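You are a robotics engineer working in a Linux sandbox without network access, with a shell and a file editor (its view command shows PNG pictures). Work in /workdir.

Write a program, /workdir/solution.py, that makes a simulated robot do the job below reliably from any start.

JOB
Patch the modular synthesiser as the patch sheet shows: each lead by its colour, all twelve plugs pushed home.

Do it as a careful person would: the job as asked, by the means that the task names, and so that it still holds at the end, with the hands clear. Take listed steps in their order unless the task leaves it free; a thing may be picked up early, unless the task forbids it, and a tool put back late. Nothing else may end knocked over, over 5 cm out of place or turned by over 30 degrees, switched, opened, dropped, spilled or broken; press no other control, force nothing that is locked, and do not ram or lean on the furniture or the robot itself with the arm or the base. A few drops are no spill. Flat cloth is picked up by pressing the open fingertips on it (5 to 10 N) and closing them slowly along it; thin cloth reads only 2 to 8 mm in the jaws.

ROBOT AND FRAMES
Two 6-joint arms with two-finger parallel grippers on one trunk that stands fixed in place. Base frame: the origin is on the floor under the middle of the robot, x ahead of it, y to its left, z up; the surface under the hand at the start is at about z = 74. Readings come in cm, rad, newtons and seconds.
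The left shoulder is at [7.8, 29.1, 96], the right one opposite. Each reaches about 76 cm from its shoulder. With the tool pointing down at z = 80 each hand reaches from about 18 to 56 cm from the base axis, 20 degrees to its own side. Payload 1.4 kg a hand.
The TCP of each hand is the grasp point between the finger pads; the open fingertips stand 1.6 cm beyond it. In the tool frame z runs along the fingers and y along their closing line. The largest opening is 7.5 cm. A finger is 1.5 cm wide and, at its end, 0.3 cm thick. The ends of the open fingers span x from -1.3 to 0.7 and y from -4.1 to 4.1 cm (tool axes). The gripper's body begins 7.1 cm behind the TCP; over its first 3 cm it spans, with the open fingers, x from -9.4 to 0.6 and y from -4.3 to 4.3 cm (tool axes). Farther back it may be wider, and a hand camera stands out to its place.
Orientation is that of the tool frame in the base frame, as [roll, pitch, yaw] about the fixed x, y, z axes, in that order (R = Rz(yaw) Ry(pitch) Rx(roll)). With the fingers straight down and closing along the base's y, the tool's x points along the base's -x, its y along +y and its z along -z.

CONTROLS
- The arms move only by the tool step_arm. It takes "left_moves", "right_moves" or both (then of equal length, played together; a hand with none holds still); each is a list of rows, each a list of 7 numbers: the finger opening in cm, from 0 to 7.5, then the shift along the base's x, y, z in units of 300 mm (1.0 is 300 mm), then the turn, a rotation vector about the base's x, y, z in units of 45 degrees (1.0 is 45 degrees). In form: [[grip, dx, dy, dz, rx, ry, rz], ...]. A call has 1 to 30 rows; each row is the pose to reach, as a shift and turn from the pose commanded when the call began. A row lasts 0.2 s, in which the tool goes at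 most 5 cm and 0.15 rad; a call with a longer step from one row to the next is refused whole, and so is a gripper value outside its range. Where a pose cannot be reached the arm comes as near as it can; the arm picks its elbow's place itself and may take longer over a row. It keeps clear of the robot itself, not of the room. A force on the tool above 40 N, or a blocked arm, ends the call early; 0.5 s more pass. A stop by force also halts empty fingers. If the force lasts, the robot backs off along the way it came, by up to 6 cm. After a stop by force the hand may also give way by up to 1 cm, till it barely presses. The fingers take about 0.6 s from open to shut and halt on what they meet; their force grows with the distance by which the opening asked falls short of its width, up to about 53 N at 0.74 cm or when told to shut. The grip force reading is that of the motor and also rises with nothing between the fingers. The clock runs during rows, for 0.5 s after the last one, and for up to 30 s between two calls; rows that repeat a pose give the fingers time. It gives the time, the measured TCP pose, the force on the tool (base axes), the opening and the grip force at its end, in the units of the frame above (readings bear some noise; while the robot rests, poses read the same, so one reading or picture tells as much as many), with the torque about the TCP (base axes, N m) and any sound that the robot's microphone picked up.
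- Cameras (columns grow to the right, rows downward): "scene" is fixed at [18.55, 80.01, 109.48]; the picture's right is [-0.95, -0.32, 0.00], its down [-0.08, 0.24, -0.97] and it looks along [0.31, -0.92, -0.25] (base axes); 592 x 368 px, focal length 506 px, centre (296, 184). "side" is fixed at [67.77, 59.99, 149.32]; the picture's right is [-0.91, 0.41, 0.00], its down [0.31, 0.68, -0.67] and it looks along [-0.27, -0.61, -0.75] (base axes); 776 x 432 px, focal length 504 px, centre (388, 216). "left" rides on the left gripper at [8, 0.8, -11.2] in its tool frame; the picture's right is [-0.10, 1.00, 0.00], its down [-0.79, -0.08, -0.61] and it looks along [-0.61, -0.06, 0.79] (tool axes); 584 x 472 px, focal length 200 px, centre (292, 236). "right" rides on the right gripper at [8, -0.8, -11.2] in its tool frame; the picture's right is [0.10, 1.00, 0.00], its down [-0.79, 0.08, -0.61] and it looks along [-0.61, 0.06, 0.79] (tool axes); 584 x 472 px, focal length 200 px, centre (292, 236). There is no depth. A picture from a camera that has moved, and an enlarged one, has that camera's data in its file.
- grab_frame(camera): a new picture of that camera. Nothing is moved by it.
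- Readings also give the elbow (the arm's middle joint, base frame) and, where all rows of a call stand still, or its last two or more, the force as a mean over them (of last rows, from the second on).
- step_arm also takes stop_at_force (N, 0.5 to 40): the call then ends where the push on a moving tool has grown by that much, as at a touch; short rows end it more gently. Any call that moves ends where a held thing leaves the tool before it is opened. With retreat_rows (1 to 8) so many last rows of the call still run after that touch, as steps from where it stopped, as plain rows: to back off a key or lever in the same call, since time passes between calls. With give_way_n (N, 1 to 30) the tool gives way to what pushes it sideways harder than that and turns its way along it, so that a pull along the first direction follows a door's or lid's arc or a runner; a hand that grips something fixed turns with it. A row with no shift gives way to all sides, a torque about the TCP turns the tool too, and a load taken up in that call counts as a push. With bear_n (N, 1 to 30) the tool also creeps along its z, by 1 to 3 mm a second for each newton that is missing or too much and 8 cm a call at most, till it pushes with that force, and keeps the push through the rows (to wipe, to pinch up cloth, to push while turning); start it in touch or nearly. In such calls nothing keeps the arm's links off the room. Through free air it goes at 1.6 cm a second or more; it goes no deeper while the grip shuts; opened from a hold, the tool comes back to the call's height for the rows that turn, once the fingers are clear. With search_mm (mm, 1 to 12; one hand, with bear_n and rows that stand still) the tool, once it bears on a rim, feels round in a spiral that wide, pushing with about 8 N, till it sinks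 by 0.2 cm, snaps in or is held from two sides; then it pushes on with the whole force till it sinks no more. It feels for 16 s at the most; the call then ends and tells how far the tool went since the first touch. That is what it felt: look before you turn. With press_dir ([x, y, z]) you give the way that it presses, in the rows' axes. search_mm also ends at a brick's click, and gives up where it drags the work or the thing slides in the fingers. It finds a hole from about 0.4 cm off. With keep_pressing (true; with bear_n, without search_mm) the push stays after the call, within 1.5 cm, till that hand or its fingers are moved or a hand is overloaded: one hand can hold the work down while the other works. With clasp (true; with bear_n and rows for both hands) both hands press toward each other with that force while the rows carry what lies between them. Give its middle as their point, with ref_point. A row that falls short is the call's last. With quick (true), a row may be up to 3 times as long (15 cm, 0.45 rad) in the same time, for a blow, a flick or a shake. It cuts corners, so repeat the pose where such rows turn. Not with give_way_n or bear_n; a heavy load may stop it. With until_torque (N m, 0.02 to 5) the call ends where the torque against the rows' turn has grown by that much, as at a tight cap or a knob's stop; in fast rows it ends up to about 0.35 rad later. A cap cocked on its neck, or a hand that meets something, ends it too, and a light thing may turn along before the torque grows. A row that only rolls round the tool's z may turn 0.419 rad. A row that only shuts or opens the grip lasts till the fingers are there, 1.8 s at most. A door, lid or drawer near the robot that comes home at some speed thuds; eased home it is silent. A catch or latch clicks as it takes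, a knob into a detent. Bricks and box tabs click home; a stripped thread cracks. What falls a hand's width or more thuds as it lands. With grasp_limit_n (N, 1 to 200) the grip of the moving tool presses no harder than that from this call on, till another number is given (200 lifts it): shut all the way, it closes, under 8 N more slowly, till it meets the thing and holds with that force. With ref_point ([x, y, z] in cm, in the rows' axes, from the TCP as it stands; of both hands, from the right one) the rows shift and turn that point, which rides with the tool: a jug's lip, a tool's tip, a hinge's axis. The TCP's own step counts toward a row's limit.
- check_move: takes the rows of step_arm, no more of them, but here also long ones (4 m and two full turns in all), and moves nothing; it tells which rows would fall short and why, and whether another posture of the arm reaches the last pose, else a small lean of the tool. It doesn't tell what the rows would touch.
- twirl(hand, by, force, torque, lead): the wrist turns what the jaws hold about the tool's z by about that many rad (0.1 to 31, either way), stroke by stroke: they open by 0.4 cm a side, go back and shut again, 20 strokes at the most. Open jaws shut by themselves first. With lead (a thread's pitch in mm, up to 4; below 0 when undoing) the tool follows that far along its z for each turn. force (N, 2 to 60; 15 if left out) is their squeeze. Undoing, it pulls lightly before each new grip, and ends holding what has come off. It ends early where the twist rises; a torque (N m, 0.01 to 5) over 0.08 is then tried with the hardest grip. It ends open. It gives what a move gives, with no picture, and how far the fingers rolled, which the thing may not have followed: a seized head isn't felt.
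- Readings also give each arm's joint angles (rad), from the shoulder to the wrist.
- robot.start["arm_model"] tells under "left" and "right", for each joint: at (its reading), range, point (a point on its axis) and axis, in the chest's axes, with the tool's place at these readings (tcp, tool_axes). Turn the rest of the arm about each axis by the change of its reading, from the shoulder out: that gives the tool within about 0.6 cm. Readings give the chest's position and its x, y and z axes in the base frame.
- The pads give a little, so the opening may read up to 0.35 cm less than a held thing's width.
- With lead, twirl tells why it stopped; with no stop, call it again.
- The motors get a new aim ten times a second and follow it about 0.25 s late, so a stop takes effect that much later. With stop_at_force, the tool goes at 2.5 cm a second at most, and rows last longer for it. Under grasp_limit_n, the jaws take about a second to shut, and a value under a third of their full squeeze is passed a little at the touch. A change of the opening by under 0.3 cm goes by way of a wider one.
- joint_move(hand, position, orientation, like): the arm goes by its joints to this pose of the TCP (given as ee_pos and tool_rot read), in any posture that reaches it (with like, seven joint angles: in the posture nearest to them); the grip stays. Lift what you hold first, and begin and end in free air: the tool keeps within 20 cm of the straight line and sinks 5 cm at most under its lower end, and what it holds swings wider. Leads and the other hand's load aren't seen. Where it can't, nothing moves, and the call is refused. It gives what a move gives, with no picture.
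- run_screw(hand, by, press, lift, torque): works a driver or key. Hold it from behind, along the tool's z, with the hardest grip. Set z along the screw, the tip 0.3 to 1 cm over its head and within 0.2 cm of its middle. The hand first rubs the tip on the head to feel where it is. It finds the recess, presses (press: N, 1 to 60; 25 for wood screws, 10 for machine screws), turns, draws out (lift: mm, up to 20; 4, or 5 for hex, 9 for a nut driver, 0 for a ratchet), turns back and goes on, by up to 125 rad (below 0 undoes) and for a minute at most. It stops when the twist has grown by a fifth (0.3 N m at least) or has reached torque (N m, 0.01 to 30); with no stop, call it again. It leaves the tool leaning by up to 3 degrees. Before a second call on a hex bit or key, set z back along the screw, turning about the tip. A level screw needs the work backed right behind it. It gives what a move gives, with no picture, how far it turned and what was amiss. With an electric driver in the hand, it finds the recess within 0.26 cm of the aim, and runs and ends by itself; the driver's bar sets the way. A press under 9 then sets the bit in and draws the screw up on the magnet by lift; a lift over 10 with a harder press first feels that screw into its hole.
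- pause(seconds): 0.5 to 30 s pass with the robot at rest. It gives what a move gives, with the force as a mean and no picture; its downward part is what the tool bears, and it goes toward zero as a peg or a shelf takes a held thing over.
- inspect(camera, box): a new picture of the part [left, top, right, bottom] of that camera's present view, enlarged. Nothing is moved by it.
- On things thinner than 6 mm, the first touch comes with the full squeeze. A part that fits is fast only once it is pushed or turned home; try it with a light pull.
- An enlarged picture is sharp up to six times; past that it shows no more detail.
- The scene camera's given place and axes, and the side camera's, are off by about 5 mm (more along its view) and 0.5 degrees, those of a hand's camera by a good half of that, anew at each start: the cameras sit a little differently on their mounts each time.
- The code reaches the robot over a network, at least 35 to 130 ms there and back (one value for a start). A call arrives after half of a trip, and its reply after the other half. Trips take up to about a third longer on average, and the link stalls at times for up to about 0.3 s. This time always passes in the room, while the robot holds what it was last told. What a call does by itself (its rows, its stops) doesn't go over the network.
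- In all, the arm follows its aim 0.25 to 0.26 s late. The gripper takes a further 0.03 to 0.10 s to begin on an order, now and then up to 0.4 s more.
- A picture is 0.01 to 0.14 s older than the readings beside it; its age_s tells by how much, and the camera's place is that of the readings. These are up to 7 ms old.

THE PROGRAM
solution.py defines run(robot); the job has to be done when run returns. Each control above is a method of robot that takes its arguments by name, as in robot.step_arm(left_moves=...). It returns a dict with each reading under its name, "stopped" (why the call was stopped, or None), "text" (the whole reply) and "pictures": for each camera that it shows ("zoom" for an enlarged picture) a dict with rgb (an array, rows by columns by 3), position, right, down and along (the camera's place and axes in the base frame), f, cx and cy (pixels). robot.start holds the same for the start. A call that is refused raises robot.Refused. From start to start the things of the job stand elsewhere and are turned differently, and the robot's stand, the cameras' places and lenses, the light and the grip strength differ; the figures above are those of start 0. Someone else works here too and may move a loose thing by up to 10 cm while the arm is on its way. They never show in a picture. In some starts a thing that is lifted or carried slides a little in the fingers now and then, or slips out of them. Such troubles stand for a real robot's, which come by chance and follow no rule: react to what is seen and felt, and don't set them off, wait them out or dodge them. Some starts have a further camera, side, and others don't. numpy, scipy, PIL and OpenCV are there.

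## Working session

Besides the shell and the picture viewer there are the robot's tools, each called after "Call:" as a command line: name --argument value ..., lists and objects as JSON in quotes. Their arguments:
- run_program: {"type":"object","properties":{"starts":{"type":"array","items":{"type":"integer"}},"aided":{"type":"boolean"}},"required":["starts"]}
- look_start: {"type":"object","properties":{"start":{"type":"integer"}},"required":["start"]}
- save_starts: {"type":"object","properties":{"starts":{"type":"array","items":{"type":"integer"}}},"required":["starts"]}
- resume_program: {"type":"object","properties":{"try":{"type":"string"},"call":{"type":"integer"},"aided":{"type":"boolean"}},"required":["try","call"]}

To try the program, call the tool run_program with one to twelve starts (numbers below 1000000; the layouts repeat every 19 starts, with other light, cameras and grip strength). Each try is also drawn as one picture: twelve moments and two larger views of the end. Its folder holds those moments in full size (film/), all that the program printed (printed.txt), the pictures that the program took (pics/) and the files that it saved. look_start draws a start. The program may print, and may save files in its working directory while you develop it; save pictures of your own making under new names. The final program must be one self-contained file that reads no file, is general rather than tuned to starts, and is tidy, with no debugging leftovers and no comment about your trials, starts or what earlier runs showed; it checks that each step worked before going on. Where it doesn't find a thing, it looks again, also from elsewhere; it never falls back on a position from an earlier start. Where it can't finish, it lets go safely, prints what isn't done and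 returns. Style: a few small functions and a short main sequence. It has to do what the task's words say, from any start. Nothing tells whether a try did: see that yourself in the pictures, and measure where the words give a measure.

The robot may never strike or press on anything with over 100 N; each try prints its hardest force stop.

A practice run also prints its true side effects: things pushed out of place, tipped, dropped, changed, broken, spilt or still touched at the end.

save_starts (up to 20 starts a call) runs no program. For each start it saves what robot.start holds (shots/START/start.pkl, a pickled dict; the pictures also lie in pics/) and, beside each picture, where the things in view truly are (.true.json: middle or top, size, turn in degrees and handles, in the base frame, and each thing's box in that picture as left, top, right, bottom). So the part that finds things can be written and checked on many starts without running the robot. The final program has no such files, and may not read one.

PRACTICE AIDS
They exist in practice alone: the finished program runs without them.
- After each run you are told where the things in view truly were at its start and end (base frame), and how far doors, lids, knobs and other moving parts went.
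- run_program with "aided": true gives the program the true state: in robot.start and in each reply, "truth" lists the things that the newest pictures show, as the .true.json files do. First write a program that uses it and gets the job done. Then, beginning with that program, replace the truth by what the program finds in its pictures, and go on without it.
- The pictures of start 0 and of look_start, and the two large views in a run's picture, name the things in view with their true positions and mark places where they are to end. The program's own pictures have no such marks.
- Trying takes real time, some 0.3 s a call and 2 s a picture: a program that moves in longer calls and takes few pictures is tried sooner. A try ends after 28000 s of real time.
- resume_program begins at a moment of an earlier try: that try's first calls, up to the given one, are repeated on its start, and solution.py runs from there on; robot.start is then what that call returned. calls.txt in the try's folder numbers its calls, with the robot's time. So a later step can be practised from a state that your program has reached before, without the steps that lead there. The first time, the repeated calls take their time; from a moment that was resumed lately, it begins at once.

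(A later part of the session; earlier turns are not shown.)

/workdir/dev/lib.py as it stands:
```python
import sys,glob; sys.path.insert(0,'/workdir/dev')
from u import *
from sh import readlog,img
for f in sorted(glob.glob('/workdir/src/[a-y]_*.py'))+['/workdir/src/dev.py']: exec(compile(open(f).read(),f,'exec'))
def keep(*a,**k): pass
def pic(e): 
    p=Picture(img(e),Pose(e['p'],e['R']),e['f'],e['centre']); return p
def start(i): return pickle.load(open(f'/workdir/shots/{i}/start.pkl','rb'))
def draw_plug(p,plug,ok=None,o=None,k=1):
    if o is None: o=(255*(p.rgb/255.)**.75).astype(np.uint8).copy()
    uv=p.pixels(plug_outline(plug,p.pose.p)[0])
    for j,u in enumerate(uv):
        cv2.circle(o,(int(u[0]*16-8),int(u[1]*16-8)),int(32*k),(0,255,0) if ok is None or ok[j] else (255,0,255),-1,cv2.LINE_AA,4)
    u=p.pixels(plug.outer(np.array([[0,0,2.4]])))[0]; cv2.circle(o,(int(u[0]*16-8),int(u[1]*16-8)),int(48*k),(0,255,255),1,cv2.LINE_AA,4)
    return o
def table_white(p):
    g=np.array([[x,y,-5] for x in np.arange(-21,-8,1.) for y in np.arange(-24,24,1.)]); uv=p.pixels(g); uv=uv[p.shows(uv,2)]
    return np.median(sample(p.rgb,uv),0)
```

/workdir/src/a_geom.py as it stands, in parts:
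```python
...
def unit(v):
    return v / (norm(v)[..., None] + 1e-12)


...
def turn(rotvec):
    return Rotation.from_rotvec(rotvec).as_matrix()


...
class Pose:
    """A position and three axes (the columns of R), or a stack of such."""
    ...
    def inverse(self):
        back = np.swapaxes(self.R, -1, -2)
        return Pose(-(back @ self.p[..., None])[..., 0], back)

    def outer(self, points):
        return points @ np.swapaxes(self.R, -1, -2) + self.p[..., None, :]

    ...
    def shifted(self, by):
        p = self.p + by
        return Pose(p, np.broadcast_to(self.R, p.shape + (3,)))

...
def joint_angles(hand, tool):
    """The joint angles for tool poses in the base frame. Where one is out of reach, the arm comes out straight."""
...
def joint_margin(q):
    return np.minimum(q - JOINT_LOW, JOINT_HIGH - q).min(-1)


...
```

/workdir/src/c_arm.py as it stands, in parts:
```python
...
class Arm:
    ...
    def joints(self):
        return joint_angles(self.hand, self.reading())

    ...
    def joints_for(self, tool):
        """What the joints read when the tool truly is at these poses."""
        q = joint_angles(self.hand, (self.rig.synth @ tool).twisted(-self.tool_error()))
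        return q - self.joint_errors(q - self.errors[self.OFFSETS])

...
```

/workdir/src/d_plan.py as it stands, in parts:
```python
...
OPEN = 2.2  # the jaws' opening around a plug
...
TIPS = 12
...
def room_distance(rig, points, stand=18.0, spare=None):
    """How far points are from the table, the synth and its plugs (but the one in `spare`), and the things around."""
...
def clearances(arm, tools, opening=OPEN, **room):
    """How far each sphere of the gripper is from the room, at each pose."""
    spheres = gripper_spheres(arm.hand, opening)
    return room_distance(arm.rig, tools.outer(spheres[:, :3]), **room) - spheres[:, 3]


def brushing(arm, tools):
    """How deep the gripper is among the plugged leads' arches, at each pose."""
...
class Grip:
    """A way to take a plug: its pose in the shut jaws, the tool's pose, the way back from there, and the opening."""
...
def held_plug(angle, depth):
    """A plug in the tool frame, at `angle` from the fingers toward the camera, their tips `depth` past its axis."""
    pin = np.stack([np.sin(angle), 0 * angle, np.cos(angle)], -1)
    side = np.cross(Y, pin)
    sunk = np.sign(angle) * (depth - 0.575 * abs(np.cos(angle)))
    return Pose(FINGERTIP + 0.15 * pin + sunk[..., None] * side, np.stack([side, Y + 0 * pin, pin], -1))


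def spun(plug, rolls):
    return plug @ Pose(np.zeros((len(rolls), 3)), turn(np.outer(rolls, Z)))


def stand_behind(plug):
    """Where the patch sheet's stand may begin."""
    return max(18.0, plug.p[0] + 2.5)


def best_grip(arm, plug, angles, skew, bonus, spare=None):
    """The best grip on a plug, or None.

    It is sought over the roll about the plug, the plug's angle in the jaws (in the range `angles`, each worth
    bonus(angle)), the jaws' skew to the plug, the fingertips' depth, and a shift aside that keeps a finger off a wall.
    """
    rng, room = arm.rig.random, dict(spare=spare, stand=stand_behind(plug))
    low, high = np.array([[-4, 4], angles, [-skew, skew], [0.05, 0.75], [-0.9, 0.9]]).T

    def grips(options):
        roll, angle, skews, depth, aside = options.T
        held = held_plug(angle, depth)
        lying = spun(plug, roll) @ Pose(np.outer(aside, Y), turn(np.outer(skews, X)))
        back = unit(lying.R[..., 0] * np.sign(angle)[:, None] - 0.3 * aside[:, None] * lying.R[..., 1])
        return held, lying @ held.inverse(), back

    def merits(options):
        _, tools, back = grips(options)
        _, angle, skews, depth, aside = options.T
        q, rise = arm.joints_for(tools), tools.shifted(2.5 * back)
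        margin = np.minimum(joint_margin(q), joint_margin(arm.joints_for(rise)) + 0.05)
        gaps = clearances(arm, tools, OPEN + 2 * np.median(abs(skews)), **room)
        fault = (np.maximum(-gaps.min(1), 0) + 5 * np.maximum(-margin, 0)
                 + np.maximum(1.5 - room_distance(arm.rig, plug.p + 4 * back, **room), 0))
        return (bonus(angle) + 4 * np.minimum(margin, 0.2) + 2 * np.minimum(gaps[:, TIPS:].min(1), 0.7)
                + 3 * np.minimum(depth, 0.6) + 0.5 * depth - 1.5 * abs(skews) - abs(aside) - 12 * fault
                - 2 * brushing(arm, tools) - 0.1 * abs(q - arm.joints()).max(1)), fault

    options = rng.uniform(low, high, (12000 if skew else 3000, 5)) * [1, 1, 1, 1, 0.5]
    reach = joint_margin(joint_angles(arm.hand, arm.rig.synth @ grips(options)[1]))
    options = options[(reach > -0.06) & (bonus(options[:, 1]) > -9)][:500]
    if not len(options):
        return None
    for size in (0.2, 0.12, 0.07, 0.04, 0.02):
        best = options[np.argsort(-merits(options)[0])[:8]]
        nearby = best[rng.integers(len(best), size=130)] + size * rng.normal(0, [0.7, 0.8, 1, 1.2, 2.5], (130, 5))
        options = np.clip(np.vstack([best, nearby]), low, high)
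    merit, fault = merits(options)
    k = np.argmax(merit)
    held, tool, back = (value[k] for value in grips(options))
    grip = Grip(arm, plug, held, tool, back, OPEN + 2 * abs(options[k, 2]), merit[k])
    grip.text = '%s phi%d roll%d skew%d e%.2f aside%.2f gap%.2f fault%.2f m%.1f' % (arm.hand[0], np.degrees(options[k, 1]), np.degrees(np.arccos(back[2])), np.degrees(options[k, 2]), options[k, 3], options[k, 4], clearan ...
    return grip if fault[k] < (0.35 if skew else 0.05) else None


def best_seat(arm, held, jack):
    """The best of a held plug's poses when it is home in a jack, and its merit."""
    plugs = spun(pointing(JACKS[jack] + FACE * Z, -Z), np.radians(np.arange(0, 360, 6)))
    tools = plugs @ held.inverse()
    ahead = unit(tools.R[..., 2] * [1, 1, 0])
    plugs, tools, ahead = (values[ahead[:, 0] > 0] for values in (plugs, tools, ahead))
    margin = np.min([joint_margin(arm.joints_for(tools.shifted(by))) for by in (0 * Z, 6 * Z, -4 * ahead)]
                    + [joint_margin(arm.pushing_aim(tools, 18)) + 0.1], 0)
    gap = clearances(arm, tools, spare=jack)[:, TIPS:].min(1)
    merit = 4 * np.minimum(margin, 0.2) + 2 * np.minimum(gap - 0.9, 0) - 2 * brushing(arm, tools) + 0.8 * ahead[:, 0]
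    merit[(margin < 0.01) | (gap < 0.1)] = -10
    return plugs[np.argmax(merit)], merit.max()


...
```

View /workdir/view/a.png

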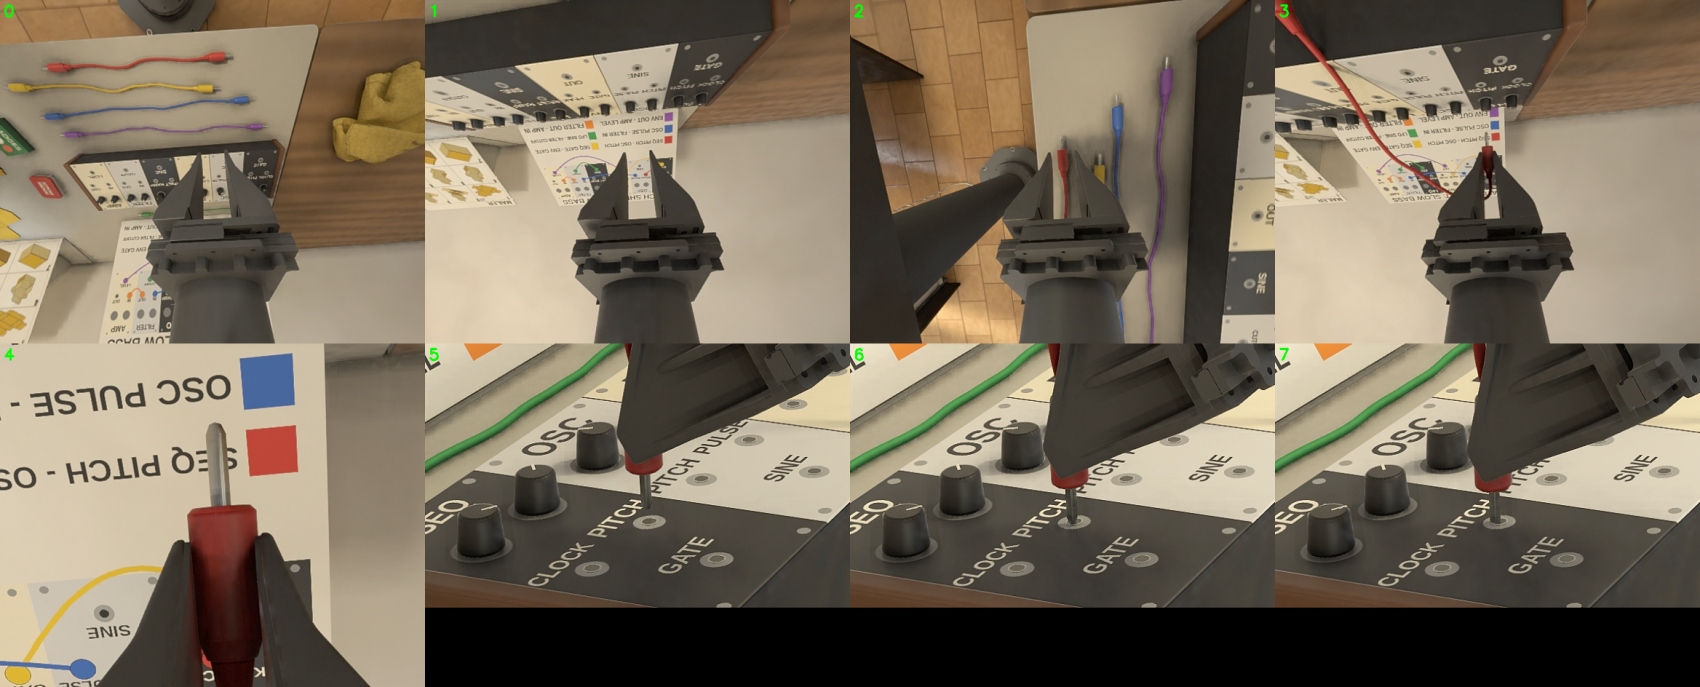

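```bash
cd /workdir; python3 - <<'E'
import re
s=open('src/d_plan.py').read()
old=s[s.index('def best_grip('):s.index('def best_seat(')]
new='''def best_grip(arm, plug, angles, skew, bonus, spare=None):
    """The best grip on a plug, or None.

    It is sought over the roll about the plug, the plug's angle in the jaws (in the range `angles`, each worth
    bonus(angle)), the jaws' skew to the plug, the fingertips' depth, and a shift aside that keeps a finger off a wall.
    """
    rng, room = arm.rig.random, dict(spare=spare, stand=stand_behind(plug))
    low, high = np.array([[-4, 4], angles, [-skew, skew], [0.1, 0.75], np.array([-1, 1]) * (0.25 + skew / 2)]).T
    level = unit(np.cross(Z, plug.R[:, 2]))

    def grips(options):
        roll, angle, skews, depth, aside = options.T
        held = held_plug(angle, depth)
        lying = spun(plug, roll).shifted(np.outer(aside, level)) @ Pose(0 * Z, turn(np.outer(skews, X)))
        tools = lying @ held.inverse()
        return held, tools, unit(lying.R[..., 0] * np.sign(angle)[:, None] - tools.R[..., 2] + 0.5 * Z)

    def merits(options):
        _, tools, back = grips(options)
        _, angle, skews, depth, aside = options.T
        q, rise = arm.joints_for(tools), tools.shifted(2.5 * back)
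        margin = np.minimum(joint_margin(q), joint_margin(arm.joints_for(rise)) + 0.05)
        gaps = clearances(arm, tools, OPEN + 2 * np.median(abs(skews)), **room)
        fault = (np.maximum(-gaps.min(1), 0) + 5 * np.maximum(-margin, 0)
                 + np.maximum(1.5 - room_distance(arm.rig, plug.p + 4 * back, **room), 0))
        return (bonus(angle) + 4 * np.minimum(margin, 0.2) + 2 * np.minimum(gaps[:, TIPS:].min(1), 0.7)
                + 4 * np.minimum(depth, 0.6) + 0.5 * depth - 1.5 * abs(skews) - 1.5 * abs(aside) - 10 * fault
                - abs(tools.R[:, 2, 1]) - 2 * brushing(arm, tools) - 0.1 * abs(q - arm.joints()).max(1)), fault

    options = rng.uniform(low, high, (12000 if skew else 3000, 5))
    reach = joint_margin(joint_angles(arm.hand, arm.rig.synth @ grips(options)[1]))
    options = options[(reach > -0.06) & (bonus(options[:, 1]) > -9)][:500]
    if not len(options):
        return None
    for size in (0.2, 0.12, 0.07, 0.04, 0.02):
        best = options[np.argsort(-merits(options)[0])[:8]]
        nearby = best[rng.integers(len(best), size=130)] + size * rng.normal(0, [0.7, 0.8, 1, 1.2, 2], (130, 5))
        options = np.clip(np.vstack([best, nearby]), low, high)
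    merit, fault = merits(options)
    k = np.argmax(merit)
    held, tool, back = (value[k] for value in grips(options))
    grip = Grip(arm, plug, held, tool, back, OPEN + 2 * abs(options[k, 2]), merit[k])
    grip.text = '%s phi%d tilt%d skew%d e%.2f aside%.2f gap%.2f fault%.2f m%.1f' % (arm.hand[0], np.degrees(options[k, 1]), np.degrees(np.arcsin(tool.R[2, 1])), np.degrees(options[k, 2]), options[k, 3], options[k, 4], clearances(arm, tool[None], grip.opening, **room)[0, TIPS:].min(), fault[k], merit[k])  # DEV
    return grip if fault[k] < (0.9 if skew else 0.05) else None


'''
open('src/d_plan.py','w').write(s.replace(old,new))
E
python3 dev/t10.py orange green
```

```text
0 g:-CARRY l phi135 tilt8 skew27 e0.45 aside-0.05 gap0.69 fault0.00 m3.0   | o:-CARRY r phi133 tilt-16 skew-2 e0.37 aside0.58 gap0.03 fault0.00 m1.1  2.3
1 g:-CARRY l phi139 tilt2 skew34 e0.55 aside0.06 gap0.79 fault0.00 m3.5    | o:-CARRY l phi-96 tilt-30 skew7 e0.16 aside-0.08 gap0.34 fault0.00 m1.1  1.8
2 g:l phi70 tilt6 skew0 e0.50 aside0.03 gap0.71 fault0.00 m5.3             | o:l phi71 tilt-3 skew0 e0.52 aside0.00 gap0.69 fault0.00 m5.5            1.4
3 g:r phi71 tilt-25 skew0 e0.26 aside0.01 gap0.56 fault0.00 m3.4           | o:-CARRY r phi112 tilt-8 skew2 e0.49 aside0.28 gap0.54 fault0.01 m3.1    2.2
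4 g:r phi71 tilt-29 skew0 e0.21 aside-0.01 gap-0.00 fault0.00 m1.5         | o:-CARRY l phi119 tilt1 skew23 e0.59 aside-0.02 gap0.47 fault0.01 m3.4   1.7
5 g:-CARRY r phi-69 tilt19 skew-1 e0.31 aside0.02 gap1.53 fault0.00 m3.1   | o:-CARRY l phi134 tilt0 skew35 e0.60 aside-0.03 gap1.04 fault0.00 m3.8   2.1
6 g:r phi71 tilt-37 skew0 e0.10 aside0.00 gap0.60 fault0.03 m2.2           | o:-CARRY r phi128 tilt-1 skew-37 e0.58 aside-0.03 gap0.91 fault0.01 m3.6 1.4
7 g:l phi69 tilt13 skew0 e0.41 aside0.02 gap0.99 fault0.00 m4.8            | o:l phi58 tilt-2 skew0 e0.57 aside-0.06 gap0.71 fault0.00 m6.0           1.0
8 g:-CARRY r phi136 tilt-9 skew-25 e0.45 aside0.04 gap0.98 fault0.01 m3.1  | o:r phi70 tilt-32 skew0 e0.18 aside-0.01 gap0.69 fault0.01 m3.3          1.4
9 g:-CARRY r phi125 tilt-7 skew-39 e0.47 aside0.01 gap0.94 fault0.00 m3.0  | o:-CARRY l phi118 tilt22 skew4 e0.29 aside-0.57 gap0.19 fault0.00 m1.0   2.3
10 g:-CARRY r phi134 tilt-30 skew-15 e0.11 aside-0.08 gap0.62 fault0.01 m1.3 | o:-CARRY r phi128 tilt-2 skew-31 e0.56 aside-0.01 gap0.21 fault0.00 m2.4 2.1
11 g:r phi74 tilt-33 skew0 e0.15 aside-0.00 gap0.15 fault0.00 m0.7          | o:-CARRY r phi-84 tilt19 skew2 e0.34 aside0.01 gap1.01 fault0.00 m3.2    1.7
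12 g:-CARRY l phi132 tilt8 skew40 e0.45 aside0.00 gap1.20 fault0.00 m2.9    | o:-CARRY l phi133 tilt1 skew36 e0.57 aside0.04 gap1.50 fault0.00 m3.6    1.8
13 g:l phi69 tilt6 skew0 e0.50 aside0.00 gap1.19 fault0.00 m5.4             | o:l phi75 tilt4 skew0 e0.51 aside0.00 gap0.63 fault0.00 m3.7             1.2
14 g:-CARRY r phi136 tilt-9 skew-28 e0.45 aside-0.04 gap0.81 fault0.00 m3.1 | o:-CARRY l phi140 tilt5 skew18 e0.44 aside-0.27 gap0.25 fault0.00 m2.3   2.0
15 g:-CARRY l phi135 tilt8 skew34 e0.47 aside0.06 gap0.82 fault0.01 m2.9    | o:-CARRY l phi143 tilt-4 skew38 e0.55 aside-0.05 gap0.30 fault0.00 m2.4  1.7
16 g:l phi70 tilt5 skew0 e0.52 aside0.06 gap0.70 fault0.00 m5.3             | o:l phi75 tilt9 skew0 e0.46 aside-0.01 gap0.21 fault0.00 m2.6            0.9
17 g:r phi71 tilt-35 skew0 e0.10 aside-0.00 gap0.65 fault0.00 m2.7          | o:r phi60 tilt25 skew0 e0.28 aside-0.09 gap0.02 fault0.01 m2.7           1.1
18 g:-CARRY l phi142 tilt-2 skew25 e0.56 aside-0.04 gap0.79 fault0.00 m3.8  | o:-CARRY r phi120 tilt-23 skew-24 e0.18 aside0.05 gap1.00 fault0.00 m1.7 1.9
```

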